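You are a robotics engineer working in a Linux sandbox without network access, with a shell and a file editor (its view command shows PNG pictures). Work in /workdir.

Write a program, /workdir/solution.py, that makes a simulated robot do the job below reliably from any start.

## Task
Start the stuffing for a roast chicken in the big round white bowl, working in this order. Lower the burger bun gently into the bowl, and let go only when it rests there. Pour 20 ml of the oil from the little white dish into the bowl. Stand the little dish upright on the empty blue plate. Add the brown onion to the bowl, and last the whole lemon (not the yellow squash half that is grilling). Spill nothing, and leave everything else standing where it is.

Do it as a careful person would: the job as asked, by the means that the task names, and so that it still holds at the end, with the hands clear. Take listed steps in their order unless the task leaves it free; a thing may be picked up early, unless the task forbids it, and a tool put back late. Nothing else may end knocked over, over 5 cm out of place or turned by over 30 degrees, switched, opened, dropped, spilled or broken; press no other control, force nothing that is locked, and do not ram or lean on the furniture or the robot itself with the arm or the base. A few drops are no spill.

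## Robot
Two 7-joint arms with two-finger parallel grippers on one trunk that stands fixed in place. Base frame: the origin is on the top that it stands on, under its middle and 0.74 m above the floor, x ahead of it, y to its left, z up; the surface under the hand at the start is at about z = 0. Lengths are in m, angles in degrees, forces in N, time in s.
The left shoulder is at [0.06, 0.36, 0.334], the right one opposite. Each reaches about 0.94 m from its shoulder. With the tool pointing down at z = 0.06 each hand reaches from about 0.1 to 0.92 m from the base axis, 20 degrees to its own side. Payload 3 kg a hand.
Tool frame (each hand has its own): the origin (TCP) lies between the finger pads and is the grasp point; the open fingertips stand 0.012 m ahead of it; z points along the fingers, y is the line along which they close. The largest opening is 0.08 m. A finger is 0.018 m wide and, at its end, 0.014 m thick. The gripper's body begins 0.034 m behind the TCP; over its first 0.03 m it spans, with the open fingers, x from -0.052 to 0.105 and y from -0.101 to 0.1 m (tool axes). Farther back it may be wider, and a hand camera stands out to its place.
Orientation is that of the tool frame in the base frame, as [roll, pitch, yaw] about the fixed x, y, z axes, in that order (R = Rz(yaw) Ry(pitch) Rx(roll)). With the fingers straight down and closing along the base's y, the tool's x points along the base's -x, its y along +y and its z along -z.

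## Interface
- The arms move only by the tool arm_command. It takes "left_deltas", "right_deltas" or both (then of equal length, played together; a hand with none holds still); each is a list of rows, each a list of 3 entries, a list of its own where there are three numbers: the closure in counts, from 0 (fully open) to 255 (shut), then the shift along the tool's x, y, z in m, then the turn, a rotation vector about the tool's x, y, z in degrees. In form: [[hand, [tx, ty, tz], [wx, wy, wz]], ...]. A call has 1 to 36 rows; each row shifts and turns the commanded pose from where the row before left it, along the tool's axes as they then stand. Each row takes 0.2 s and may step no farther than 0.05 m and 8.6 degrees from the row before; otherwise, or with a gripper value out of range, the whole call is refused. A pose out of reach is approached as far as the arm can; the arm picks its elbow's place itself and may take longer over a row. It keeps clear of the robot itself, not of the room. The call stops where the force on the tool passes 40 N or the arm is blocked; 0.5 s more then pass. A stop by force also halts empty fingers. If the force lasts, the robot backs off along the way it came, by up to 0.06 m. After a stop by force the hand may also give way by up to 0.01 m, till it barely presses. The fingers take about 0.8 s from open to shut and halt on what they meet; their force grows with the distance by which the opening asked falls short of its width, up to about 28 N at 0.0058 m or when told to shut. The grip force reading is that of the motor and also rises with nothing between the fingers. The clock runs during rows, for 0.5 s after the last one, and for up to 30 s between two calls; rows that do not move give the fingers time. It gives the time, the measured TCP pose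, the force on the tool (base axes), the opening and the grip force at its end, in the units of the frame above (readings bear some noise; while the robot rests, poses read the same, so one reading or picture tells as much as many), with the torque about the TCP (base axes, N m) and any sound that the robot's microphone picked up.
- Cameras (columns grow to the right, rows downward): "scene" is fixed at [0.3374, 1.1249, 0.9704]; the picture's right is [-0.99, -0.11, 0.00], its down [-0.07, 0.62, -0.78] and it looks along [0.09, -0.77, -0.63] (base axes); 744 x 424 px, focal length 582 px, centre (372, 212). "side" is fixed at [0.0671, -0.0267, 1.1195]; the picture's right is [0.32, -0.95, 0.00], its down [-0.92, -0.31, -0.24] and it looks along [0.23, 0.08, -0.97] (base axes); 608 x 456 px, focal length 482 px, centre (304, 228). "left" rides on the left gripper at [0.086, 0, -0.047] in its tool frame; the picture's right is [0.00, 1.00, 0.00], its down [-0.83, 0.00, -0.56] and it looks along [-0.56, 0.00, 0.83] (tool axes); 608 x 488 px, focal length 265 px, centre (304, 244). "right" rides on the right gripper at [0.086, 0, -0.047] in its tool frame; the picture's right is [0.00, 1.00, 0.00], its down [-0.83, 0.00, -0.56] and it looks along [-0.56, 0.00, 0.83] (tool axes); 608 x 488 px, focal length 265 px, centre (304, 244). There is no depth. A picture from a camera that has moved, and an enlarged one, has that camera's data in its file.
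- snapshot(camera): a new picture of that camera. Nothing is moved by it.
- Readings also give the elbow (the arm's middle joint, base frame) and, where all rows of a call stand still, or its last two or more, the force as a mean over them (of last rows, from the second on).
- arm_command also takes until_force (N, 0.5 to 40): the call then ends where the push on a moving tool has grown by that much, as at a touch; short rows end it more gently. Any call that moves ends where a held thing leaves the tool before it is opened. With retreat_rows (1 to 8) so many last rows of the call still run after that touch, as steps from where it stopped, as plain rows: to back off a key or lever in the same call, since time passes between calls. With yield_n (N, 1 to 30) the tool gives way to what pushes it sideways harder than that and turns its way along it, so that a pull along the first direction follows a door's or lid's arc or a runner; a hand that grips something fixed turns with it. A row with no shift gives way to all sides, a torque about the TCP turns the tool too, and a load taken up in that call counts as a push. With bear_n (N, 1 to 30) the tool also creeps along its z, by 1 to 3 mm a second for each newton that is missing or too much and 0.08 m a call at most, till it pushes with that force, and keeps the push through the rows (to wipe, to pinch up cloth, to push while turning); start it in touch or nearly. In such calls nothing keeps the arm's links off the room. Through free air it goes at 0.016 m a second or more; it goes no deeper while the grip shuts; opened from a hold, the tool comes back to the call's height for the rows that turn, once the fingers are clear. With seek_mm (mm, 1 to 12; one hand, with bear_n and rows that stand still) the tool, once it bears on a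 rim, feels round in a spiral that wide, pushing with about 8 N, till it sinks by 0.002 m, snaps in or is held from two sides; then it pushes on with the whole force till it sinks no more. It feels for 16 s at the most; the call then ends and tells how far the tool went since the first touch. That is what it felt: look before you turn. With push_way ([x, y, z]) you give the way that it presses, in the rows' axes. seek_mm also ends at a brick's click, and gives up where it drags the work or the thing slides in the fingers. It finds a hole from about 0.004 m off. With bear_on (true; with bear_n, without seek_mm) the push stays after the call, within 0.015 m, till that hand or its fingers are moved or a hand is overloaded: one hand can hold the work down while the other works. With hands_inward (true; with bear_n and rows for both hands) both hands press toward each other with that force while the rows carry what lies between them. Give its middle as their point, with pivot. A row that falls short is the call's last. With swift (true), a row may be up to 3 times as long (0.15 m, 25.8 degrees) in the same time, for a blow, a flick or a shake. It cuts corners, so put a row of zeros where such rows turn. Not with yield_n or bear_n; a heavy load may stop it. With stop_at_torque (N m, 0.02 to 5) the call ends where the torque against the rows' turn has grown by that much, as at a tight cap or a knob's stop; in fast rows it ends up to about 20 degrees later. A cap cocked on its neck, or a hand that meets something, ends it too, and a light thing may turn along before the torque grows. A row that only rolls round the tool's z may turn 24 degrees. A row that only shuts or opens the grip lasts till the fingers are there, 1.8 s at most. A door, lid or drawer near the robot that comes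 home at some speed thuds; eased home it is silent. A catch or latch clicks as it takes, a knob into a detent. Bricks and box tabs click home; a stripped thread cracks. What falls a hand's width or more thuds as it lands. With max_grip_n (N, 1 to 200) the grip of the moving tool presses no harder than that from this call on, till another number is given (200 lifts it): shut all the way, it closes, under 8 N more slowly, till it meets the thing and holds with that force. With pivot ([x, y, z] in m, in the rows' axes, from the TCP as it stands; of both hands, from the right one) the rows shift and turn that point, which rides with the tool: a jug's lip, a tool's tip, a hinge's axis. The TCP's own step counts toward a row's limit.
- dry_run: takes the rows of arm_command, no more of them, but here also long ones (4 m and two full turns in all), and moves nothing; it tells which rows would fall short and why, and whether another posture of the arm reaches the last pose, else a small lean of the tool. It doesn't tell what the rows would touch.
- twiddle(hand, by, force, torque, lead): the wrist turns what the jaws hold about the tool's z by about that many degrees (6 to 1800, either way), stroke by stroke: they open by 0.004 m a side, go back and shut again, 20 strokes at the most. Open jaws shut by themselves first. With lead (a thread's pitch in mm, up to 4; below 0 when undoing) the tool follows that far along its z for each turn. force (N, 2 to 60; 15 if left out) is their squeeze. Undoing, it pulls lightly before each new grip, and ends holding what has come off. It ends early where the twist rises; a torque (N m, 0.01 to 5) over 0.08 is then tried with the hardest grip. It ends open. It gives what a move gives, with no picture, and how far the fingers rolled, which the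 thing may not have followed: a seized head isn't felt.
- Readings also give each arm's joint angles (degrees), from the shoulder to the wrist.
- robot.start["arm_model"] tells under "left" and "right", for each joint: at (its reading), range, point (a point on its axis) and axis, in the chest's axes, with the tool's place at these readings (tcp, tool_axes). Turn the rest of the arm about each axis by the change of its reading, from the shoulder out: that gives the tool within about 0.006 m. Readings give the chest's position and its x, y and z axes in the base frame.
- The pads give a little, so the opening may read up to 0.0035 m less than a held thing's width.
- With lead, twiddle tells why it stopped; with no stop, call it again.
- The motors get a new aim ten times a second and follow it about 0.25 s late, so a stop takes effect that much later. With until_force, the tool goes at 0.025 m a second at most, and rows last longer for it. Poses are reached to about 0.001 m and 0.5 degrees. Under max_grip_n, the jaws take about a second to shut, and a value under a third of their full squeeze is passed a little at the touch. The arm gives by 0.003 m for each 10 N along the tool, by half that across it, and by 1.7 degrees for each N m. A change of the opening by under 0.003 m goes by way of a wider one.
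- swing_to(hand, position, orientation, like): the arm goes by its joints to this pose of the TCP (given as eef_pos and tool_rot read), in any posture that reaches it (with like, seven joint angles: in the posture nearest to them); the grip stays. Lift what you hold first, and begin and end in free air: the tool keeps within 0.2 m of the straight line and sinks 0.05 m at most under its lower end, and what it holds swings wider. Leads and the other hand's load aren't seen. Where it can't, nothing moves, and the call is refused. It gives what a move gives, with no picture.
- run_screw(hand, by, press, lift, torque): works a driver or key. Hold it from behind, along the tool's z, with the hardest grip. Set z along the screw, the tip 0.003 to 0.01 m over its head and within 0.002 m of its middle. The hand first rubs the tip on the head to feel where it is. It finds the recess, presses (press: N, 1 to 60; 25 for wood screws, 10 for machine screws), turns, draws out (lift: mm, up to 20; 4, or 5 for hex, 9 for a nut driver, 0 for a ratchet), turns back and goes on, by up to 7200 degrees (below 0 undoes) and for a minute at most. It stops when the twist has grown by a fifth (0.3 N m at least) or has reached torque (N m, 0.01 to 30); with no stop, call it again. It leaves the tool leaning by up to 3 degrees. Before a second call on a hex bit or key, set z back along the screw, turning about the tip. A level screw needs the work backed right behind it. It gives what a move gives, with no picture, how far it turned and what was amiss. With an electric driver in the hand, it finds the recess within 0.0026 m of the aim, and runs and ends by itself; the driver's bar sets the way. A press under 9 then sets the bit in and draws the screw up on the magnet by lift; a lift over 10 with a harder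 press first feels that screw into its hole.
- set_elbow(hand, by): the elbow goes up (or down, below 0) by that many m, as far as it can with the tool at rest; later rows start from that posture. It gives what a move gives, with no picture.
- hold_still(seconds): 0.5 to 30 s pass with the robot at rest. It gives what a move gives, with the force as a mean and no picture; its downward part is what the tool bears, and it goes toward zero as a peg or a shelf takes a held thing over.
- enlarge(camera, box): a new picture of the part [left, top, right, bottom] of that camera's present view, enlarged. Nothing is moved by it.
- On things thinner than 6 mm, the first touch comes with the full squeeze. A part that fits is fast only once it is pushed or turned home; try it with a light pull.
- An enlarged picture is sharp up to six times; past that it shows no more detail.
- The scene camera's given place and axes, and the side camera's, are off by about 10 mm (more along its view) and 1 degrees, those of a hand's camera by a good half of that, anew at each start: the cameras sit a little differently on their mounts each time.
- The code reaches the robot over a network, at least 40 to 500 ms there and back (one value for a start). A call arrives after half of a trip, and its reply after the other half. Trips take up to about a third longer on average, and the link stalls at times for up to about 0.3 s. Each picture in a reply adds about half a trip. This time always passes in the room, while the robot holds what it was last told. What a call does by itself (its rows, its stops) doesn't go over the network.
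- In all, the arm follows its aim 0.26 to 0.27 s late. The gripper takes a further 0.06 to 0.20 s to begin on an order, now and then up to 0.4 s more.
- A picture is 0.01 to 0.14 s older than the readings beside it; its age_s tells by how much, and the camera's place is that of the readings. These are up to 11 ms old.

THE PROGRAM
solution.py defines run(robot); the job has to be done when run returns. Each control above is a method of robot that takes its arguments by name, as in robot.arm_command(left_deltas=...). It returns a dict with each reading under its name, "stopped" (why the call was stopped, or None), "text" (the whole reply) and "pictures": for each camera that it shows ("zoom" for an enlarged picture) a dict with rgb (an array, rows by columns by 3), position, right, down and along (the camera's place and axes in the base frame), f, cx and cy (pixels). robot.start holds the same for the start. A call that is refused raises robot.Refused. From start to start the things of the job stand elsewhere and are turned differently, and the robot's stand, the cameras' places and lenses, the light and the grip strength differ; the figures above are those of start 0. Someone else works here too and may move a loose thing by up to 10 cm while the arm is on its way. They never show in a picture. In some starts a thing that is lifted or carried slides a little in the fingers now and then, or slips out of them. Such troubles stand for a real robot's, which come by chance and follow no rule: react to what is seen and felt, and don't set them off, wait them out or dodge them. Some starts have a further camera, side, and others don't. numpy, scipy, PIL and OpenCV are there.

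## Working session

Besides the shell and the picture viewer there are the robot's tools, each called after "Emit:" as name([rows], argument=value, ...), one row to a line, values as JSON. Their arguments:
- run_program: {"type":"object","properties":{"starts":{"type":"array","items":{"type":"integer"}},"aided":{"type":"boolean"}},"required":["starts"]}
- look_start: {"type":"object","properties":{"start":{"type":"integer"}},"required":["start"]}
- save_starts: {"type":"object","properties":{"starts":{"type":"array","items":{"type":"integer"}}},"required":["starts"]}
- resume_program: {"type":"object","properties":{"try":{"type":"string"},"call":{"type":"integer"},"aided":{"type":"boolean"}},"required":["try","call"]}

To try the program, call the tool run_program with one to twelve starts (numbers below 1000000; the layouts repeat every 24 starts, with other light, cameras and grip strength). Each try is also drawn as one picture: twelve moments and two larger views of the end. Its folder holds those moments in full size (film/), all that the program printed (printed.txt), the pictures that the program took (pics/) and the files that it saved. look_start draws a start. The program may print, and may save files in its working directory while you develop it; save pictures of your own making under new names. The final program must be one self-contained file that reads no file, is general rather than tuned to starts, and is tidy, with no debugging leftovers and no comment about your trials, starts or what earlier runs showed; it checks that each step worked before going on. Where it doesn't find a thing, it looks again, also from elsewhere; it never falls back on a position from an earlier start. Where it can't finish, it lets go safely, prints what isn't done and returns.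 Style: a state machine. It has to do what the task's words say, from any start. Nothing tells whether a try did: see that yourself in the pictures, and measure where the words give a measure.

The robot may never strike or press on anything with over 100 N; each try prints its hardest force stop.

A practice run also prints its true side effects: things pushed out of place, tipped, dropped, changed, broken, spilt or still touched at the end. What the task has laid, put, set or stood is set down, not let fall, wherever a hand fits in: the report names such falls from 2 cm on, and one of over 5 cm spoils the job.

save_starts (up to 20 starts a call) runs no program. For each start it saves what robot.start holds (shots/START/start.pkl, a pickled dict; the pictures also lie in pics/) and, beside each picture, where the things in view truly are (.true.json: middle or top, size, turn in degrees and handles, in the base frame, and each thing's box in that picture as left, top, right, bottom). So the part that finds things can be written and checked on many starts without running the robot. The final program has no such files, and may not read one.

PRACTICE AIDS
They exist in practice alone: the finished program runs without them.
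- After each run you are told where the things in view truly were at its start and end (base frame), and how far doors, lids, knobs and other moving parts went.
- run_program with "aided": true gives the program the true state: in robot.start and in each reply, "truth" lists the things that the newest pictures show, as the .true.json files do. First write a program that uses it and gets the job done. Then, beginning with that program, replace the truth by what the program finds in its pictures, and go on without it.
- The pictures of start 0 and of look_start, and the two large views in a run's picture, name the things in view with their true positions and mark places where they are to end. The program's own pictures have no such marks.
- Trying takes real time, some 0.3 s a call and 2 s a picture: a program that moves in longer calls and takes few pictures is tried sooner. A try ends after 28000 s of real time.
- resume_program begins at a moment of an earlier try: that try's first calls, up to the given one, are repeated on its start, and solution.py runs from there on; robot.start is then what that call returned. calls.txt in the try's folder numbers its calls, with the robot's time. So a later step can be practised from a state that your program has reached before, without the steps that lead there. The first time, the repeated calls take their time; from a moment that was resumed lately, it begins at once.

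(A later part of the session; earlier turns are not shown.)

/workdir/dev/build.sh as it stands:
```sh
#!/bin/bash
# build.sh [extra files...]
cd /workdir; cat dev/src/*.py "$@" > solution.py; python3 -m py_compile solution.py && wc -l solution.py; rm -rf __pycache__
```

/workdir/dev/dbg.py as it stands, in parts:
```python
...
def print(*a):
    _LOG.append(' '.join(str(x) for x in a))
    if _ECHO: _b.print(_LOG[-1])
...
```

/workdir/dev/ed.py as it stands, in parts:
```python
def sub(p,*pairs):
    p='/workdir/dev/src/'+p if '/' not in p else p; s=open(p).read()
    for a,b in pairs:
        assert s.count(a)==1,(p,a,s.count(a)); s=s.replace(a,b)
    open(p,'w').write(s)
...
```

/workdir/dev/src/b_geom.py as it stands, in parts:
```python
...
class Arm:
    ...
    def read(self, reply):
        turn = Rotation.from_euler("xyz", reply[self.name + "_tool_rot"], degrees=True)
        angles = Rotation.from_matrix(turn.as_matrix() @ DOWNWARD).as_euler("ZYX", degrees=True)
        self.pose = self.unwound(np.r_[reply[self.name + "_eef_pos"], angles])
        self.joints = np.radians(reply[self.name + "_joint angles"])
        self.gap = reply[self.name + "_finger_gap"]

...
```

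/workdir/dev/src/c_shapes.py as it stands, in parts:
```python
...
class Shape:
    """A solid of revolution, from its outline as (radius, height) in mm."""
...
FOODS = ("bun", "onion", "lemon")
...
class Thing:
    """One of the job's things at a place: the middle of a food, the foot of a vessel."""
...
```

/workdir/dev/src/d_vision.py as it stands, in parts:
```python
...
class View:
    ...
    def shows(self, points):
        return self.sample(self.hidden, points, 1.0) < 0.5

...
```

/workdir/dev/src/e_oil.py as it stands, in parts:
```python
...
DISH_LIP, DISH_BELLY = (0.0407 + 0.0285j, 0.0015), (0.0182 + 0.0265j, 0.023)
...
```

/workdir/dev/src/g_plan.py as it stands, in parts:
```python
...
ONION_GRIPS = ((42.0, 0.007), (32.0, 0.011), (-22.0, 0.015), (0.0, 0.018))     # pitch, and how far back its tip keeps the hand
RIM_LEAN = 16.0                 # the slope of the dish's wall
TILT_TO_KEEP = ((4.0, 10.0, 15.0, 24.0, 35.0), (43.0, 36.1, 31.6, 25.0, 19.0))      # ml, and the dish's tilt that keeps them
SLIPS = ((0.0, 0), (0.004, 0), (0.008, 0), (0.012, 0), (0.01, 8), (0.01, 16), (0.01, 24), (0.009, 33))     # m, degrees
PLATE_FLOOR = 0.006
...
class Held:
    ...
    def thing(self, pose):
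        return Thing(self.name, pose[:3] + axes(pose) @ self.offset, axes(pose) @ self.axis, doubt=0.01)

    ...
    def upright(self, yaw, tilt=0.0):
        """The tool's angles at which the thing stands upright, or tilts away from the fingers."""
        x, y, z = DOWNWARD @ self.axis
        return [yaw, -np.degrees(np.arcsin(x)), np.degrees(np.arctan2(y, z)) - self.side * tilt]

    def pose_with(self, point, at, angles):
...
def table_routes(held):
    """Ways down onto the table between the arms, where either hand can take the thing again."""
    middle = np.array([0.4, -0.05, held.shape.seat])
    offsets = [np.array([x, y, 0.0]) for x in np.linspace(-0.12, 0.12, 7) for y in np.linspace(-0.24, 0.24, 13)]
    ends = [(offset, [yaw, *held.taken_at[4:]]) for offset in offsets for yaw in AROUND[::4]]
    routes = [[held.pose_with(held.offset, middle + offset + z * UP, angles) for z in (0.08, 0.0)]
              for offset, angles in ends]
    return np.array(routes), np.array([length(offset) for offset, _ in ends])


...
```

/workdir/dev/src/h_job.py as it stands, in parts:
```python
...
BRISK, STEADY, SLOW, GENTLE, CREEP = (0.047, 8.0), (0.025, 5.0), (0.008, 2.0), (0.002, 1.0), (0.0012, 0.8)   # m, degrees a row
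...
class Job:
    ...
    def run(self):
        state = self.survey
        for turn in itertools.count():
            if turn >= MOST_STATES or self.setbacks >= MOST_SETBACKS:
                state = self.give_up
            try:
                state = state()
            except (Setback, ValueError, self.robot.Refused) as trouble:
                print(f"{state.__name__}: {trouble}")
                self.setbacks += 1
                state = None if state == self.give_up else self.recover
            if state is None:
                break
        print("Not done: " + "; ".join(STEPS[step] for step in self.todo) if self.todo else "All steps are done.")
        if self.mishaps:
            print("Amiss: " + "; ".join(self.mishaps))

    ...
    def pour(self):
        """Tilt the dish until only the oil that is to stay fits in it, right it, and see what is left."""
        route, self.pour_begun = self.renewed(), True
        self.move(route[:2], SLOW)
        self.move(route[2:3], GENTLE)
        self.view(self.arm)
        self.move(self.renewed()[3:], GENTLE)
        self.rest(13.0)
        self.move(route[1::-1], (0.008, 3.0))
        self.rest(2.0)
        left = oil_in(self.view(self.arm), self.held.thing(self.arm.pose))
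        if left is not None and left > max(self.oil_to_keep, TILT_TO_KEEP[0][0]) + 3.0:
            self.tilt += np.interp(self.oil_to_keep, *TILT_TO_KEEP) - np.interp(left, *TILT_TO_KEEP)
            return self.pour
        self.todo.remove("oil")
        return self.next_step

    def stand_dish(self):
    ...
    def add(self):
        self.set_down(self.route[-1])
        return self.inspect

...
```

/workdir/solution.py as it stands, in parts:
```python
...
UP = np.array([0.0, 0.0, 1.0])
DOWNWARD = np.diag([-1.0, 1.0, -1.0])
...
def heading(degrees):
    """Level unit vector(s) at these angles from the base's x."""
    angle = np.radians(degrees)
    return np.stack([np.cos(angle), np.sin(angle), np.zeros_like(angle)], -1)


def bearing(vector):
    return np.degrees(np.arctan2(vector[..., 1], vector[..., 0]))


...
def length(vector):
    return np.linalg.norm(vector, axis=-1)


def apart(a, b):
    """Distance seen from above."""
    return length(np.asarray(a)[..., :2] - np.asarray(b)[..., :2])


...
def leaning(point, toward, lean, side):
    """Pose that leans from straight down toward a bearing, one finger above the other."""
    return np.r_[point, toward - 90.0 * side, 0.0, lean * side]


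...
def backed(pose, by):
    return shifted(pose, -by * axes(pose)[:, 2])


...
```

```bash
cd /workdir && cp -r dev/src dev/src_bak_ctx8 && python3 - <<'EOF'
exec(open('/workdir/dev/ed.py').read())
import inspect
print(open('/workdir/dev/ed.py').read())
EOF
cat dev/dbg.py
```

```text
def sub(p,*pairs):
    p='/workdir/dev/src/'+p if '/' not in p else p; s=open(p).read()
    for a,b in pairs:
        assert s.count(a)==1,(p,a,s.count(a)); s=s.replace(a,b)
    open(p,'w').write(s)
def between(p,a,b,new):
    p='/workdir/dev/src/'+p if '/' not in p else p; s=open(p).read()
    i=s.index(a); j=s.index(b,i+1) if b else len(s)
    open(p,'w').write(s[:i]+new+s[j:])



# ================= practice-only logging layer
import builtins as _b, traceback as _tb, os as _os
_LOG=[]
def print(*a):
    _LOG.append(' '.join(str(x) for x in a))
    if _ECHO: _b.print(_LOG[-1])
_ECHO=False
_TN={'burger bun':'bun','onion':'onion','lemon':'lemon','white vegetable bowl':'bowl','white oil dish':'dish','blue meat plate':'plate'}
def _f(v,k=1000): return '('+','.join('%d'%round(x*k) for x in v)+')'
class _Spy:
    def __init__(s,robot): s.r=robot; s.start=robot.start; s.Refused=robot.Refused; s.T={}; s.t=0; s.n=0; s.raw={}; s.see(robot.start,True); s.last=robot.start
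    def see(s,r,quiet=False):
        for t in r.get('truth',[]):
            if t['name'] not in _TN and t['name'] not in ('drink can','olive oil bottle','pepper mill','salt shaker','barbecue sauce bottle','dial'): continue
            k=_TN.get(t['name'],t['name']); c=np.array(t['centre']); s.raw[k]=t
            if k in s.T and length(c-s.T[k])>0.0025 and not quiet:
                own=_JOB.held is not None and _JOB.held.name==k; e=''
                if own:
                    p=_JOB.arm; q=copy.copy(p); q.read(s.last); e='inhand'+_f((c-q.pose[:3])@axes(q.pose))
                print(f"      {'truth' if own else 'TRUTH'} {k} {_f(s.T[k])}->{_f(c)}", 'tilt %s'%t['tilt'] if t.get('tilt') else '',e)
            if k not in s.T or length(c-s.T[k])>0.0025: s.T[k]=c
    def __getattr__(s,name):
        def call(**kw):
            if s.n>600 or (s.t>1400 and s.n>150): raise RuntimeError('practice cap')
            r=getattr(s.r,name)(**kw); s.n+=1; s.t=r.get('t',s.t)
            if 'left_eef_pos' in r: s.last=r
            if name=='dry_run':
                if 'every row is in reach' not in r['text']: print('   DRY:',r['text'][:260].replace('\n',' '))
            elif name in('arm_command','hold_still','swing_to') and _JOB.arm is not None:
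                h=kw.get('hand') or ([k.split('_')[0] for k in kw if k.endswith('deltas')]+[_JOB.arm.name])[0]
                x={k:v for k,v in r.items() if 'sound' in k or 'heard' in k}
                print(f"    #{s.n} {s.t:.0f}s {name[:4]} {h[0]} {_f(r[h+'_eef_pos'])} gap {r[h+'_finger_gap']*1000:.1f}/{r.get(h+'_gripper_force')} F{r.get(h+'_mean force',r[h+'_wrist_force'])} J{_f(r[h+'_joint angles'],1)}",('STOP '+r['stopped'][:170]) if r.get('stopped') else '',('SOUND '+str(x)) if x else '')
            s.see(r); s.text=r.get('text','')
            return r
        return call
def _wrap(name):
    f=getattr(Job,name)
    def g(self,*a,**k):
        print(f'== {name} #{_SPY.n} t={_SPY.t:.0f} todo={self.todo[:1]}'); return f(self,*a,**k)
    g.__name__=name; setattr(Job,name,g)
for _n in ('survey','put_back','pick','lay_bun','pour','stand_dish','add','finish','recover','give_up','check','seek','inspect','carry','hand_over','lower'):
    if hasattr(Job,_n): _wrap(_n)
_look=Job.look
def _look2(self,name,*a,**k):
    m=_look(self,name,*a,**k); th=self.room[name]; t=_SPY.raw.get(name); e=''
    if m is None: print(f'   look {name} #{_SPY.n} NOT SEEN'); return m
    if t:
        c=np.array(t['centre']); d=th.at-c
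        if name in RIMS: d[2]=0
        if name=='onion': d[2]+=.013
        e='err'+_f(d)
    print(f'   look {name} #{_SPY.n} at{_f(th.at)} q{th.quality:.2f} {e}','MOVED'+_f(m) if length(m)>=MOVED else ''); return m
Job.look=_look2
_reach=Job.reachable
def _reach2(self,routes,cost):
    r=_reach(self,routes,cost)
    if r is None: print('   plan NONE best %.2f'%cost.min()); return r
    k=np.argmin(np.abs(routes[:,-1,:3]-r[-1,:3]).sum(1)+np.abs(wrap(routes[:,-1,3:]-r[-1,3:])).sum(1))
    print(f'   plan {self.arm.name} best {cost.min():.2f} took {cost[k]:.2f} end {_f(r[-1,:3])} {_f(r[-1,3:],1)}'); return r
Job.reachable=_reach2
_play=Job.play
def _play2(self,*a,**k):
    r=_play(self,*a,**k)
    if r=='the arm fell short': print('   SHORT',_SPY.text[:400].replace('\n',' '))
    return r
Job.play=_play2
_watch=Held.watch
_oil=oil_in
def oil_in(view,dish):
    o=_oil(view,dish); print('   oil',o if o is None else round(o,1),'keep',_JOB.oil_to_keep and round(_JOB.oil_to_keep,1)); return o
def _watch2(self,view):
    _watch(self,view)
    if self.name=='dish':
        t=_SPY.raw.get('dish'); tr=(np.array(t['centre'])-view.tcp)@view.tool if t else np.zeros(3)
        print(f'   watch #{_SPY.n} true{_f(tr)} tilt {t and t.get("tilt")} held{_f(self.offset+.015*self.axis)} tilt {np.degrees(np.arccos((view.tool@self.axis)[2])):.1f}')
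        _CASES.append(dict(n=_SPY.n,eye=dict(view.eye.__dict__),gap=view.gap,tcp=view.tcp,gripped=self.gripped,true=tr,tilt=t and t.get('tilt',0),poured=_JOB.oil_to_keep is not None,hand=_JOB.arm.name))
_CASES=[]
Held.watch=_watch2
def run(robot):
    global _SPY,_JOB
    _SPY=_Spy(robot); _JOB=Job(_SPY)
    try: _JOB.run()
    except Exception: print('CRASH',_tb.format_exc())
    _b.print(_LOG[-1][-300:] if not _LOG[-1].startswith('Amiss') else _LOG[-2]+_LOG[-1],'setbacks',sum(l.startswith('== recover') for l in _LOG))
    import pickle; pickle.dump(_CASES,open('cases.pkl','wb'))
    open('log.txt','w').write('\n'.join(_LOG)+'\n')
```

```bash
cd /workdir && cat dev/src/c_shapes.py dev/src/d_vision.py
```

```text
# ---------------------------------------------------------------- the things

class Shape:
    """A solid of revolution, from its outline as (radius, height) in mm."""

    SPAN, GRAIN = 0.2, 0.001

    def __init__(self, outline, lying=False):
        self.outline = np.array(outline) / 1000.0
        self.lying = lying
        self.radius = self.outline[:, 0].max()
        self.seat = self.radius if lying else -self.outline[:, 1].min()
        grid = np.stack(np.meshgrid(np.arange(0, self.SPAN, self.GRAIN),
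                                    np.arange(-self.SPAN, self.SPAN, self.GRAIN), indexing="ij"), -1)
        self.table, inside = np.full(grid.shape[:2], np.inf), np.zeros(grid.shape[:2], bool)
        for a, b in zip(self.outline[:-1], self.outline[1:]):
            share = np.clip((grid - a) @ (b - a) / ((b - a) @ (b - a)), 0, 1)
            self.table = np.minimum(self.table, length(grid - a - share[..., None] * (b - a)))
            if a[1] != b[1]:
                crossing = a[0] + (grid[..., 1] - a[1]) * (b[0] - a[0]) / (b[1] - a[1])
                inside ^= ((a[1] > grid[..., 1]) != (b[1] > grid[..., 1])) & (grid[..., 0] < crossing)
        self.table[inside] *= -1

    def distance(self, offsets, axis):
        """Signed distance from the surface, for points given from the shape's origin."""
        height = (offsets * axis).sum(-1)
        radius = np.sqrt(np.maximum((offsets * offsets).sum(-1) - height ** 2, 0))
        cells = np.stack([radius, height + self.SPAN]) / self.GRAIN
        return ndimage.map_coordinates(self.table, cells, order=1, mode="nearest")


SHAPES = {
    "bun": Shape([(0, -27), (38, -27), (47, -21), (50, -10), (52, 1), (49, 11), (39, 21), (22, 28), (0, 30)]),
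    "onion": Shape([(0, -26), (19, -24), (29, -18), (35, -9), (36.5, 0), (35, 11), (29, 23), (17, 33), (7, 40), (0, 51)]),
    "lemon": Shape([(0, -42), (11, -36), (20, -27), (26, -15), (29, 0), (26, 15), (20, 27), (11, 36), (0, 42)], True),
    "bowl": Shape([(0, 0), (55, 0), (76, 15), (86, 26), (93, 38), (109, 66), (104, 66), (88, 40), (81, 29),
                   (72, 19), (58, 11), (45, 7), (0, 7)]),
    "dish": Shape([(0, 0), (24, 0), (32, 7), (37, 12), (41, 22), (42, 30), (0, 30)]),
    "plate": Shape([(0, 0), (75, 0), (134, 20), (134, 25), (95, 20), (70, 9), (0, 9)]),
}
HUES = {"bun": (14, 42, 0.36), "onion": (14, 38, 0.42), "lemon": (39, 64, 0.5),
        "plate": (200, 235, 0.38), "dish": (40, 75, 0.19)}       # lowest and highest hue, least saturation
WARMTH = {"bun": 0.35, "onion": 0.25, "lemon": 0.55}              # least red over blue, as a share of white
RIMS = {"bowl": (0.1065, 0.065), "dish": (0.0405, 0.030), "plate": (0.134, 0.024)}     # radius, height
FOODS = ("bun", "onion", "lemon")
GOALS = {"bun": "bowl", "dish": "plate", "onion": "bowl", "lemon": "bowl"}


class Thing:
    """One of the job's things at a place: the middle of a food, the foot of a vessel."""

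    def __init__(self, name, at, axis=UP, quality=1.0, doubt=0.002):
        self.name, self.shape = name, SHAPES[name]
        self.at, self.axis, self.quality = np.array(at, float), np.array(axis, float), quality
        self.spread = doubt ** 2 * np.eye(3)

    def distance(self, points):
        return self.shape.distance(points - self.at, self.axis)

    def take_in(self, seen, camera):
        """Bring the place up to date with a sighting, which is unsure of a food's distance; tells the change."""
        sight, change = seen.at - camera, seen.at - self.at
        noise = (0.0005 + 0.005 * length(sight)) ** 2 * np.eye(3) + (self.name in FOODS) * np.outer(sight, sight) / 30 ** 2
        spread = self.spread + 0.0015 ** 2 * np.eye(3)
        if change @ np.linalg.solve(spread + noise, change) > 12:
            spread = np.diag([0.05, 0.05, 0.015]) ** 2
        gain = spread @ np.linalg.inv(spread + noise)
        self.at, self.spread = self.at + gain @ change, spread - gain @ spread
        self.axis, self.quality = seen.axis, seen.quality
        return gain @ change


# ---------------------------------------------------------------- seeing

def read_at(image, pixels):
    """An image's values at (column, row) places, which may lie between pixels or beyond its border."""
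    return ndimage.map_coordinates(image, [pixels[..., 1], pixels[..., 0]], order=1, mode="nearest")


class Eye:
    """A hand camera's mount in the tool frame: as it is given, and as it has been found to be."""

    def __init__(self, picture, pose):
        self.given_frame = np.array([picture[key] for key in ("right", "down", "along")]) @ axes(pose)
        self.given_place = (np.array(picture["position"]) - pose[:3]) @ axes(pose)
        self.shift, self.turn = np.zeros(3), np.zeros(3)

    def placed(self, tcp, tool):
        """The camera's position and axes in the base frame."""
        tool = tool @ Rotation.from_rotvec(self.turn).as_matrix()
        return tcp + tool @ (self.given_place + self.shift), self.given_frame @ tool.T


class View:
    """A hand camera's picture, balanced on its own white."""

    def __init__(self, picture, eye, gap):
        self.eye, self.gap = eye, gap
        given = np.array([picture[key] for key in ("right", "down", "along")])
        self.tool = Rotation.from_matrix(given.T @ eye.given_frame).as_matrix()
        self.tcp = np.array(picture["position"]) - self.tool @ eye.given_place
        self.focus, self.middle = picture["f"], np.array([picture["cx"], picture["cy"]]) - 0.5
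        self.rgb = cv2.GaussianBlur(np.asarray(picture["rgb"], np.float32), (0, 0), 0.8)
        most, least = self.rgb.max(2), self.rgb.min(2)
        white = np.median(self.rgb[(least >= 0.7 * most) & (most >= 0.6 * np.percentile(least, 90))], axis=0)
        self.colour = self.rgb / np.maximum(np.nan_to_num(white), 1.0)
        self.hue, self.saturation, self.value = cv2.split(cv2.cvtColor(self.colour, cv2.COLOR_RGB2HSV))
        self.place()

    def place(self):
        """Take over the mount as it is known now, and mark what the fingers hide."""
        self.position, self.frame = self.eye.placed(self.tcp, self.tool)
        self.hidden = np.ones(self.hue.shape, np.uint8)
        self.hidden[3:-25, 3:-3] = 0
        for side in (-1, 1):
            finger = [(x, side * (self.gap / 2 + y), z) for x in (-0.0115, 0.0115)
                      for y, z in ((-0.002, 0.012), (0.015, 0.012), (-0.002, -0.04), (0.034, -0.04))]
            self.hide(finger)

    def hide(self, points):
        """Mark as hidden what lies behind these points of the tool frame."""
        corners = self.pixels(self.tcp + points @ self.tool.T)
        cv2.fillConvexPoly(self.hidden, cv2.convexHull(corners.astype(np.int32)), 1)

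    def pixels(self, points):
        seen = (points - self.position) @ self.frame.T
        return self.middle + self.focus * seen[..., :2] / np.maximum(seen[..., 2:], 1e-3)

    def rays(self, pixels):
        flat = (pixels - self.middle) / self.focus
        rays = np.concatenate([flat, np.ones_like(flat[..., :1])], -1) @ self.frame
        return rays / length(rays)[..., None]

    def sample(self, image, points, outside=0.0):
        """What the image holds where the points appear."""
        pixels = self.pixels(points)
        return ndimage.map_coordinates(np.asarray(image, np.float32), [pixels[..., 1], pixels[..., 0]],
                                       order=1, cval=outside)

    def colour_slopes(self, lines):
        """How each colour changes from point to point along lines of pixels."""
        tones = np.stack([read_at(np.sqrt(plane), lines) for plane in cv2.split(self.colour)], -1)
        return ndimage.gaussian_filter1d(tones, 2, axis=1, order=1)

    def shows(self, points):
        return self.sample(self.hidden, points, 1.0) < 0.5

    def mask(self, name):
        """Pixels in that thing's colour."""
        low, high, strength = HUES[name]
        return (self.hue > low) & (self.hue < high) & (self.saturation > strength) & (self.value > 0.2)


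def outlines(view, name, off_grill=False):
    """For each patch in that food's colour, the rays along its edge; off_grill leaves out those on a dark ground."""
    coloured = view.mask(name) & (view.hidden == 0)
    mask = cv2.morphologyEx(coloured.astype(np.uint8), cv2.MORPH_CLOSE, np.ones((5, 5)))
    mask = cv2.morphologyEx(mask, cv2.MORPH_OPEN, np.ones((5, 5)))
    cut = cv2.dilate(view.hidden, np.ones((7, 7)))
    warmth = view.colour[..., 0] - view.colour[..., 2]
    steps = np.linspace(-3, 4, 15)
    for edge in cv2.findContours(mask, cv2.RETR_EXTERNAL, cv2.CHAIN_APPROX_NONE)[0]:
        patch = cv2.drawContours(np.zeros_like(mask), [edge], 0, 1, cv2.FILLED) > 0
        if patch.sum() < 200 or coloured[patch].mean() < 0.85:
            continue
        if np.median(warmth[patch]) < WARMTH[name] or np.median(view.saturation[patch]) < 0.48:
            continue
        edge = edge[np.linspace(0, len(edge), int(np.clip(len(edge) / 4, 80, 160)), endpoint=False).astype(int), 0]
        along = np.roll(edge, -2, 0) - np.roll(edge, 2, 0)
        outward = along[:, ::-1] * [-1, 1] / (length(along)[:, None] + 1e-6)
        lines = edge[:, None] + steps[:, None] * outward[:, None]
        fall = np.maximum(-np.gradient(read_at(warmth, lines), axis=1), 1e-4)
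        sharp = edge + outward * (fall ** 3 @ steps / (fall ** 3).sum(1))[:, None]
        sharp = sharp[cut[edge[:, 1], edge[:, 0]] == 0]
        beside = read_at(view.value, edge + 6 * outward)
        if len(sharp) >= 40 and not (off_grill and np.mean(beside < 0.35) > 0.6):
            yield view.rays(sharp)


def fit_food(view, name, rays, at, axis):
    """The food near this place whose silhouette runs along the rays; its quality is the share of it found."""
    shape = SHAPES[name]
    steps = np.linspace(-0.045, 0.045, 19)[:, None, None]

    def placed(values):
        return Thing(name, values[:3], heading(bearing(axis) + 1000 * values[3]) if shape.lying else UP)

    def misses(values, rays):
        nearest = rays @ (values[:3] - view.position)
        return placed(values).distance(view.position + (nearest[:, None] + steps) * rays).min(0)

    values = np.r_[at, 0.0] if shape.lying else at
    for scale in (0.005, 0.0015):
        near = rays[np.abs(misses(values, rays)) < 3.5 * scale]
        if len(near) < 20:
            return Thing(name, at, axis, 0.0)
        values = least_squares(lambda v: np.r_[misses(v, near), 0.04 * (v[:3] - at)], values,
                               loss="cauchy", f_scale=scale, max_nfev=25).x
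    thing = placed(values)
    sight = thing.at - view.position
    close = rays[np.abs(misses(values, rays)) < 0.002 + 0.003 * length(sight)]
    side = np.cross(sight, view.frame[0])
    around = np.arctan2(close @ side * length(sight), close @ np.cross(sight, side))
    thing.quality = len(set(np.floor(around * 8 / np.pi))) / 16
    return thing


def find_foods(view, name):
    """All patches of a picture that have this food's colour, shape and size."""
    shape, found = SHAPES[name], []
    for rays in outlines(view, name, off_grill=True):
        sight = rays.mean(0) / length(rays.mean(0))
        spread = np.median(length(rays - sight))
        at = view.position + sight * np.median(length(shape.outline)) / spread
        if not -0.15 < at[2] < 0.3:
            continue
        axis = UP
        if shape.lying:
            level = view.position + rays * (at[2] - view.position[2]) / rays[:, 2:]
            axis = np.linalg.svd(level - level.mean(0))[2][0]
        thing = fit_food(view, name, rays, at, axis)
        if thing.quality >= 0.55:
            found.append(thing)
    return found


def fit_vessel(view, name, at):
    """The standing vessel whose rim shows near this place; its quality is the share found of the rim in view."""
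    radius, height = RIMS[name]
    spokes = heading(np.arange(0.0, 360.0, 4.0))
    grain = max(0.0012, length(at - view.position) / view.focus * 0.8)
    steps = np.linspace(-6, 6, 37) * grain
    centre = at + height * UP
    for _ in range(3):
        points = centre + (radius + steps)[:, None] * spokes[:, None]
        if name == "plate":
            marks = -ndimage.gaussian_filter1d(view.sample(view.saturation, points), 3, order=1) * 3
        else:
            marks = -ndimage.gaussian_filter1d(view.sample(view.colour[..., 1], points), 3, order=2) * 9
        marks *= np.exp(-(steps / grain / 7) ** 2)
        shown = view.shows(points[:, 18])
        usable = shown & (marks.max(1) > 0.003)
        if usable.sum() < 25:
            return Thing(name, at, quality=0.0)
        out, slopes = steps[marks.argmax(1)][usable], np.c_[spokes[usable, :2], np.ones(usable.sum())]
        fit = least_squares(lambda v: np.r_[slopes @ v - out, v[2]], np.zeros(3), loss="cauchy", f_scale=grain)
        centre[:2] += fit.x[:2]
    close = np.abs(fit.fun[:-1]) < 0.6 * grain + 0.015 * radius
    return Thing(name, centre - height * UP, quality=close.sum() / (0.8 * shown.sum() + 0.2 * len(spokes)))


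def coloured_as(view, thing):
    """Whether a vessel shows its own colours: blue, white, or white round oil."""
    radius, height = RIMS[thing.name]
    spokes = heading(np.arange(0.0, 360.0, 10.0))

    def share(mask, size, z):
        points = thing.at + z * UP + size * radius * spokes
        return np.sum((view.sample(mask, points) > 0.5) & view.shows(points)) / max(12, view.shows(points).sum())

    white = (view.saturation < 0.2) & (view.value > 0.55)
    if thing.name == "plate":
        return share(view.mask("plate"), 0.9, height) > 0.6
    if thing.name == "bowl":
        return share(white, 0.95, height) > 0.6
    oil = view.mask("dish") & (view.colour[..., 0] - view.colour[..., 2] < WARMTH["lemon"])
    return share(white, 1.0, height) > 0.6 and share(oil, 0.35, 0.022) > 0.6


def find_vessels(view, name, foot):
    """All circles of this vessel's size and colours in a picture, for a vessel that stands at that height."""
    radius, height = RIMS[name]
    cell = radius / 16 if name == "dish" else 0.004
    xs, ys = np.arange(0.0, 0.95, cell), np.arange(-0.85, 0.7, cell)
    plane = np.stack(np.meshgrid(xs, ys, [foot + height], indexing="ij"), -1)[:, :, 0]
    blur = max(0.3, 0.4 * cell * view.focus / view.position[2])
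    flat = view.sample(cv2.GaussianBlur(view.colour[..., 1], (0, 0), blur), plane)
    dx, dy = np.gradient(flat)
    seen = ndimage.binary_erosion(view.shows(plane), iterations=2)
    grain = (dx + 1j * dy) ** 2 / (dx ** 2 + dy ** 2 + 0.012 ** 2) * seen
    span = np.arange(-int(radius / cell) - 4, int(radius / cell) + 5)
    offsets = span[:, None] + 1j * span
    ring = np.exp(-(np.abs(offsets) - radius / cell) ** 2 / 2)
    ring = ring / ring.sum() * np.exp(2j * np.angle(offsets))
    votes = sum(cv2.filter2D(part(grain), -1, part(ring), borderType=cv2.BORDER_CONSTANT) for part in (np.real, np.imag))
    peaks = np.argwhere((votes > 0.2) & (votes == ndimage.maximum_filter(votes, 15)))
    found = []
    for i, j in peaks[np.argsort(-votes[tuple(peaks.T)])][:20]:
        guess = Thing(name, [xs[i], ys[j], foot])
        if coloured_as(view, guess):
            thing = fit_vessel(view, name, guess.at)
            if thing.quality >= 0.6:
                found.append(thing)
    return found


def find(view, name, foot=0.0):
    """Everything in a picture that looks like this thing and is at a height where it can be."""
    found = find_foods(view, name) if name in FOODS else find_vessels(view, name, foot)
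    return [thing for thing in found if -0.02 < thing.at[2] < (0.19 if name == "bun" else 0.1)]


def find_again(view, known):
    """The thing where it was, or else near there; None if this picture does not show it."""
    if known.name in FOODS:
        rays = np.concatenate([np.zeros((0, 3)), *outlines(view, known.name)])
        guesses = known.at + np.r_[[np.zeros(3)], 0.022 * heading(np.arange(0.0, 360.0, 60.0))]
        found = [fit_food(view, known.name, rays, guess, known.axis) for guess in guesses]
        found = [thing for thing in found if thing.quality >= 0.5 and abs(thing.at[2] - known.at[2]) < 0.025]
    else:
        found = [fit_vessel(view, known.name, known.at)]
        found = [thing for thing in found if thing.quality >= 0.6 and coloured_as(view, thing)]
    if not found or max(thing.quality for thing in found) < 0.75:
        found += [thing for thing in find(view, known.name, known.at[2]) if apart(thing.at, known.at) < 0.15]
    return max(found, key=lambda thing: thing.quality - 3 * length(thing.at - known.at), default=None)


def find_in_bowl(views, name, bowl):
    """A food that lies in the bowl, where others may hide a part of it; None unless two pictures agree on it."""
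    views = sorted((view for view in views if view.shows(bowl.at[None])[0]), key=lambda view: apart(view.position, bowl.at))
    found = []
    for view in views[:4]:
        rays = np.concatenate([np.zeros((0, 3)), *outlines(view, name)])
        guesses = bowl.at + 0.045 * UP + 0.045 * heading(np.arange(0.0, 360.0, 30.0))
        found.append(max((fit_food(view, name, rays, guess, UP) for guess in guesses), key=lambda thing: thing.quality))
    found = [thing for thing in found if thing.quality >= 0.55 and 0.02 < thing.at[2] < 0.1]
    return next((a for a, b in itertools.combinations(found, 2) if length(a.at - b.at) < 0.025), None)


def agreed(views, name):
    """The sightings (view, thing) of one thing on which the most pictures agree."""
    sightings = [(view, thing) for view in views for thing in find(view, name)]
    groups = [[(view, thing) for view, thing in sightings if length(thing.at - middle.at) < 0.03]
              for _, middle in sightings]
    groups = [group for group in groups if len({id(view) for view, _ in group}) >= 2]
    return max(groups, key=lambda group: sum(thing.quality for _, thing in group), default=[])
```

```bash
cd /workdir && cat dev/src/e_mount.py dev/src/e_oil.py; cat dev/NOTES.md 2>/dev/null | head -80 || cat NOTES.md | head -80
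```

```text
PAD_OUTLINE = np.array([(9, 9.2, -6), (9, 8.8, 9.1), (9, -1.2, 9), (-9, 0.2, -5.9), (-9, 8.6, -5.9),
                        (8, 8.5, -5.7)]) / 1000.0          # two runs of corners, from the finger's face


def shift_by_pads(views):
    """How far a hand camera sits from its given place, told by where the dark finger pads appear."""
    view = views[-1]
    brightest = np.sqrt(np.max([each.rgb.mean(2) for each in views], axis=0))
    shares, ends = np.linspace(0.1, 0.9, 9)[:, None, None], np.array([0, 1, 3, 4])
    edge = (PAD_OUTLINE[ends] * (1 - shares) + PAD_OUTLINE[ends + 1] * shares).reshape(-1, 3)
    along = np.tile(PAD_OUTLINE[ends + 1] - PAD_OUTLINE[ends], (len(shares), 1))
    points, outward = [], []
    for side in (-1, 1):
        here, ahead = (view.tcp + (local + [0, view.gap / 2, 0]) * [1, side, 1] @ view.tool.T
                       for local in (edge, edge + 0.01 * along))
        tangent = view.pixels(ahead) - view.pixels(here)
        points.append(here)
        outward.append(side * tangent[:, ::-1] * [-1, 1] / length(tangent)[:, None])
    points, outward = np.concatenate(points), np.concatenate(outward)
    best = np.zeros(3)
    for step, count, width in ((0.002, 13, 3.0), (0.0007, 4, 1.5), (0.0002, 4, 1.0)):
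        shade = cv2.GaussianBlur(brightest, (0, 0), width)
        grid = best + step * (np.indices((2 * count + 1,) * 3).reshape(3, -1).T - count)
        pixels = view.pixels(points - (grid @ view.tool.T)[:, None])
        outer, inner = (read_at(shade, pixels + way * width * outward) for way in (1, -1))
        best = grid[np.argmax((outer - inner).mean(1))]
    return best


def reconcile(sightings, eyes):
    """Places of the things, and turns of these cameras' mounts, that suit all the sightings best."""
    names = list(sightings)
    first = np.array([np.median([thing.at for _, thing in sightings[name]], axis=0) for name in names])
    marks = [(k, view, thing.quality, RIMS[name][1] * UP if name in RIMS else np.zeros(3), thing.at)
             for k, name in enumerate(names) for view, thing in sightings[name]]
    seen = [view.frame @ (at + rim - view.position) for _, view, _, rim, at in marks]
    held = np.array([[0.0, 0.0, 30.0 if name in RIMS else 0.2] for name in names])

    def misses(values):
        moves = values[:first.size].reshape(-1, 3)
        for eye, turn in zip(eyes, values[first.size:].reshape(-1, 3)):
            eye.turn = turn
        errors = [(held * moves).ravel(), 0.1 * values[first.size:]]
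        for (k, view, quality, rim, _), was in zip(marks, seen):
            position, frame = view.eye.placed(view.tcp, view.tool)
            now = frame @ (first[k] + moves[k] + rim - position)
            errors.append(quality ** 2 * (now / length(now) - was / length(was)))
        return np.concatenate(errors)

    best = least_squares(misses, np.zeros(first.size + 3 * len(eyes)), loss="soft_l1", f_scale=0.002, max_nfev=20).x
    misses(best)
    places = first + best[:first.size].reshape(-1, 3)
    surest = {name: max(sightings[name], key=lambda s: s[1].quality - apart(s[0].position, s[1].at))[1] for name in names}
    return {name: Thing(name, at, surest[name].axis) for name, at in zip(names, places)}


# A dish's section, with points as radius + height * 1j: the circles of its lip and belly, and its inner wall.
DISH_LIP, DISH_BELLY = (0.0407 + 0.0285j, 0.0015), (0.0182 + 0.0265j, 0.023)
DISH_INSIDE = np.array([20 + 3j, 27.5 + 7.5j, 33 + 12.5j, 36.2 + 17.5j, 38 + 22.5j, 39 + 30j]) / 1000.0
OIL_AT_LEVEL = ((0.006, 0.0098, 0.0134, 0.01925, 0.024), (0.0, 4.0, 14.0, 35.0, 55.0))     # m, and ml


def spokes_about(axis, step):
    return Rotation.align_vectors([axis], [UP])[0].apply(heading(np.arange(0.0, 360.0, step)))


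def dish_edges(dish, camera):
    """Points and directions of a dish's silhouette and of its near lip's inner edge, and which are the latter."""
    spokes = spokes_about(dish.axis, 4.0)
    eye = spokes @ (camera - dish.at) + 1j * dish.axis @ (camera - dish.at)
    lip, belly, inner = (centre + size * np.exp(1j * (np.angle(eye - centre) + way * np.arccos(size / abs(eye - centre))))
                         for (centre, size), way in ((DISH_LIP, -1), (DISH_BELLY, -1), (DISH_LIP, 1)))
    near = eye.real > DISH_LIP[0].real
    edges = np.r_[np.where(belly.imag < 0.0245, belly, lip), inner[near]][:, None]
    is_inner, spokes = np.arange(len(edges)) >= len(spokes), np.r_[spokes, spokes[near]]
    return dish.at + edges.real * spokes + edges.imag * dish.axis, np.cross(dish.axis, spokes), is_inner


def fit_dish(view, dish):
    """The dish at or near the fingers, from a close guess; its quality is the share found of its edges in view."""
    def motion(values):
        values = values * [0.003, 0.001, 0.008, 0.14, 0.07]       # shifts along and turns about the tool's axes
        return Rotation.from_rotvec(view.tool[:, :2] @ values[3:]), view.tcp + view.tool @ values[:3]

    def misses(values):
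        turn, pivot = motion(values)
        moved = view.pixels(pivot + turn.apply(points - view.tcp)) - pixels
        return np.r_[((moved * across).sum(1) - found)[usable], 0.1 * values]

    for reach in (7.0, 4.0, 2.0):
        points, along, is_inner = dish_edges(dish, view.position)
        pixels, steps = view.pixels(points), np.arange(-reach, reach + 0.1, 0.25)
        tangent = view.pixels(points + 0.001 * along) - pixels
        across = tangent[:, ::-1] * [-1, 1] / length(tangent)[:, None]
        slopes = view.colour_slopes(pixels[:, None] + steps[:, None] * across[:, None])
        marks = np.where(is_inner[:, None], slopes[..., 2], length(slopes)) * np.exp(-0.7 * (steps / reach) ** 2)
        found = steps[marks.argmax(1)]
        usable = view.shows(points) & (np.abs(found) < reach) & (marks.max(1) > 0.001)
        fit = least_squares(misses, np.zeros(5), loss="cauchy", f_scale=reach / 6, max_nfev=20)
        turn, pivot = motion(fit.x)
        quality = np.sum(np.abs(fit.fun[:-5]) < 0.7) / max(40, view.shows(points).sum())
        dish = Thing("dish", pivot + turn.apply(dish.at - view.tcp), turn.apply(dish.axis), quality)
    return dish


def oil_in(view, dish):
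    """The ml of oil in a dish that is about level, told by the first edge below its far lip; None if none shows."""
    spokes = spokes_about(dish.axis, 4.0)
    spokes = spokes[spokes @ (dish.at - view.position) > 0.03, None]
    levels = np.arange(0.024, 0.004, -0.0001)
    heights = levels - np.interp(levels, DISH_INSIDE.imag, DISH_INSIDE.real) * spokes[..., 2] / dish.axis[2]
    radii = np.interp(heights, DISH_INSIDE.imag, DISH_INSIDE.real)
    lines = dish.at + heights[..., None] * dish.axis + radii[..., None] * spokes
    shown = view.shows(lines).all(1)
    marks = shown @ np.tanh(length(view.colour_slopes(view.pixels(lines))) / 0.012) / max(12, shown.sum())
    edges = levels[(marks > 0.33) & (marks == ndimage.maximum_filter(marks, 5))]
    return np.interp(edges[0], *OIL_AT_LEVEL) if len(edges) else None
```

```bash
cd /workdir && python3 - <<'EOF'
exec(open('/workdir/dev/ed.py').read())
sub('g_plan.py',
('''        """The tool's angles at which the thing stands upright, or tilts away from the fingers."""
        x, y, z = DOWNWARD @ self.axis
        return [yaw, -np.degrees(np.arcsin(x)), np.degrees(np.arctan2(y, z)) - self.side * tilt]
''','''        """The tool's angles at which the dish stands upright, or tilts away from the fingers."""
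        x, y, z = DOWNWARD @ self.axis
        lean = min(self.side * np.degrees(np.arctan2(y, z)) - tilt, MOST_RIM_LEAN)
        return [yaw, -np.degrees(np.arcsin(x)), self.side * lean]
'''),
('''RIM_LEAN = 16.0                 # the slope of the dish's wall
''','''RIM_LEAN = 16.0                 # the slope of the dish's wall
MOST_RIM_LEAN = 22.0            # leaning more, the gripper's body would come lower than the dish's foot
'''),
('''TILT_TO_KEEP = ((4.0, 10.0, 15.0, 24.0, 35.0), (43.0, 36.1, 31.6, 25.0, 19.0))      # ml, and the dish's tilt that keeps them
''','''TILT_TO_KEEP = ((4.0, 10.0, 15.0, 24.0, 35.0), (43.0, 36.1, 31.3, 25.0, 19.0))      # ml, and the tilt that keeps them
'''),
('np.array([0.4, -0.05, held.shape.seat])','np.array([0.4, 0.0, held.shape.seat])'),
)
sub('h_job.py',
('''        self.todo.remove("oil")
        return self.next_step
''','''        if self.oil_to_keep < TILT_TO_KEEP[0][0] - 3.0:
            self.mishaps.append("too little oil was left to pour")
        self.todo.remove("oil")
        return self.next_step
'''),
('''"; ".join(self.mishaps))''','''"; ".join(dict.fromkeys(self.mishaps)))'''))
EOF
dev/build.sh; awk 'length>120{print FILENAME": "FNR": "length": "$0}' dev/src/*.py; python3 -m pyflakes solution.py 2>&1 | head; python3 -m pycodestyle --max-line-length=120 solution.py 2>&1 | head
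```

```text
1406 solution.py
dev/src/c_shapes.py: 36: 122:     "onion": Shape([(0, -26), (19, -24), (29, -18), (35, -9), (36.5, 0), (35, 11), (29, 23), (17, 33), (7, 40), (0, 51)]),
dev/src/c_shapes.py: 65: 123:         noise = (0.0005 + 0.005 * length(sight)) ** 2 * np.eye(3) + (self.name in FOODS) * np.outer(sight, sight) / 30 ** 2
dev/src/d_vision.py: 215: 121:     votes = sum(cv2.filter2D(part(grain), -1, part(ring), borderType=cv2.BORDER_CONSTANT) for part in (np.real, np.imag))
dev/src/d_vision.py: 250: 124:     views = sorted((view for view in views if view.shows(bowl.at[None])[0]), key=lambda view: apart(view.position, bowl.at))
dev/src/e_mount.py: 55: 122:     surest = {name: max(sightings[name], key=lambda s: s[1].quality - apart(s[0].position, s[1].at))[1] for name in names}
dev/src/e_oil.py: 17: 122:     lip, belly, inner = (centre + size * np.exp(1j * (np.angle(eye - centre) + way * np.arccos(size / abs(eye - centre))))
dev/src/g_plan.py: 10: 127: ONION_GRIPS = ((42.0, 0.007), (32.0, 0.011), (-22.0, 0.015), (0.0, 0.018))     # pitch, and how far back its tip keeps the hand
dev/src/g_plan.py: 130: 121:         grips = [(backed(leaning(thing.at + 0.0178 * UP - 0.0376 * heading(toward), toward, RIM_LEAN, side), 0.012), 0.0)
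dev/src/h_job.py: 12: 127: BRISK, STEADY, SLOW, GENTLE, CREEP = (0.047, 8.0), (0.025, 5.0), (0.008, 2.0), (0.002, 1.0), (0.0012, 0.8)   # m, degrees a row
dev/src/h_job.py: 314: 122:         """Look over the table with both hands, each time from a little elsewhere, and find the things and the clutter."""
dev/src/h_job.py: 431: 123:         self.room["bun"] = Thing("bun", bowl.at + 0.033 * heading(bearing(arm.aim[:3] - bowl.at)) + 0.036 * UP, doubt=0.01)
python3.13: No module named pyflakes
python3.13: No module named pycodestyle
```

```bash
cd /workdir && python3 - <<'EOF'
exec(open('/workdir/dev/ed.py').read())
sub('c_shapes.py',
('''    "onion": Shape([(0, -26), (19, -24), (29, -18), (35, -9), (36.5, 0), (35, 11), (29, 23), (17, 33), (7, 40), (0, 51)]),
''','''    "onion": Shape([(0, -26), (19, -24), (29, -18), (35, -9), (36.5, 0), (35, 11), (29, 23), (17, 33), (7, 40),
                    (0, 51)]),
'''),
('''        noise = (0.0005 + 0.005 * length(sight)) ** 2 * np.eye(3) + (self.name in FOODS) * np.outer(sight, sight) / 30 ** 2
''','''        noise = (0.0005 + 0.005 * length(sight)) ** 2 * np.eye(3)
        if self.name in FOODS:
            noise += np.outer(sight, sight) / 30 ** 2
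'''))
sub('d_vision.py',
('''    votes = sum(cv2.filter2D(part(grain), -1, part(ring), borderType=cv2.BORDER_CONSTANT) for part in (np.real, np.imag))
''','''    votes = sum(cv2.filter2D(part(grain), -1, part(ring), borderType=cv2.BORDER_CONSTANT)
                for part in (np.real, np.imag))
'''),
('''    views = sorted((view for view in views if view.shows(bowl.at[None])[0]), key=lambda view: apart(view.position, bowl.at))
    found = []
    for view in views[:4]:
''','''    views, found = [view for view in views if view.shows(bowl.at[None])[0]], []
    for view in sorted(views, key=lambda view: apart(view.position, bowl.at))[:4]:
'''))
sub('e_mount.py',
('''    surest = {name: max(sightings[name], key=lambda s: s[1].quality - apart(s[0].position, s[1].at))[1] for name in names}
''','''    surest = {name: max(sightings[name], key=lambda s: s[1].quality - apart(s[0].position, s[1].at))[1]
              for name in names}
'''))
sub('e_oil.py',
('''    lip, belly, inner = (centre + size * np.exp(1j * (np.angle(eye - centre) + way * np.arccos(size / abs(eye - centre))))
                         for (centre, size), way in ((DISH_LIP, -1), (DISH_BELLY, -1), (DISH_LIP, 1)))
''','''
    def grazed(centre, size, way):
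        return centre + size * np.exp(1j * (np.angle(eye - centre) + way * np.arccos(size / abs(eye - centre))))

    lip, belly, inner = grazed(*DISH_LIP, -1), grazed(*DISH_BELLY, -1), grazed(*DISH_LIP, 1)
'''))
sub('g_plan.py',
('''ONION_GRIPS = ((42.0, 0.007), (32.0, 0.011), (-22.0, 0.015), (0.0, 0.018))     # pitch, and how far back its tip keeps the hand
''','''ONION_GRIPS = ((42.0, 0.007), (32.0, 0.011), (-22.0, 0.015), (0.0, 0.018))     # pitch, and the room left for its tip
'''),
('''        grips = [(backed(leaning(thing.at + 0.0178 * UP - 0.0376 * heading(toward), toward, RIM_LEAN, side), 0.012), 0.0)
''','''        wall = thing.at + 0.0178 * UP
        grips = [(backed(leaning(wall - 0.0376 * heading(toward), toward, RIM_LEAN, side), 0.012), 0.0)
'''))
sub('h_job.py',
('''BRISK, STEADY, SLOW, GENTLE, CREEP = (0.047, 8.0), (0.025, 5.0), (0.008, 2.0), (0.002, 1.0), (0.0012, 0.8)   # m, degrees a row
''','''BRISK, STEADY, SLOW = (0.047, 8.0), (0.025, 5.0), (0.008, 2.0)      # paces: m and degrees a row
GENTLE, CREEP = (0.002, 1.0), (0.0012, 0.8)
'''),
('''"""Look over the table with both hands, each time from a little elsewhere, and find the things and the clutter."""''',
 '''"""Look over the table with both hands, each time from a little elsewhere; find the things and the clutter."""'''),
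('''        self.room["bun"] = Thing("bun", bowl.at + 0.033 * heading(bearing(arm.aim[:3] - bowl.at)) + 0.036 * UP, doubt=0.01)
''','''        toward_hand = heading(bearing(arm.aim[:3] - bowl.at))
        self.room["bun"] = Thing("bun", bowl.at + 0.033 * toward_hand + 0.036 * UP, doubt=0.01)
'''))
EOF
dev/build.sh; awk 'length>120{print FILENAME": "FNR": "length": "$0}' dev/src/*.py
python3 - <<'EOF'
import ast,re
src=open('/workdir/solution.py').read()
t=ast.parse(src)
names=set()
for n in ast.walk(t):
    if isinstance(n,(ast.FunctionDef,ast.ClassDef)): names.add(n.name)
    if isinstance(n,ast.Name) and isinstance(n.ctx,ast.Store): names.add(n.id)
    if isinstance(n,ast.Attribute) and isinstance(n.ctx,ast.Store): names.add(n.attr)
    if isinstance(n,ast.alias): names.add((n.asname or n.name).split('.')[0])
    if isinstance(n,ast.arg): names.add(n.arg)
for k in sorted(names):
    if len(re.findall(r'\b'+re.escape(k)+r'\b',src))<2: print('unused',k)
# per-function unused locals
for f in ast.walk(t):
    if isinstance(f,ast.FunctionDef):
        st={n.id for n in ast.walk(f) if isinstance(n,ast.Name) and isinstance(n.ctx,ast.Store)}|{a.arg for a in f.args.args}
        ld={n.id for n in ast.walk(f) if isinstance(n,ast.Name) and isinstance(n.ctx,ast.Load)}
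        u=st-ld-{'_','self'}
        if u: print(f.name,u)
EOF
```

```text
1416 solution.py
```

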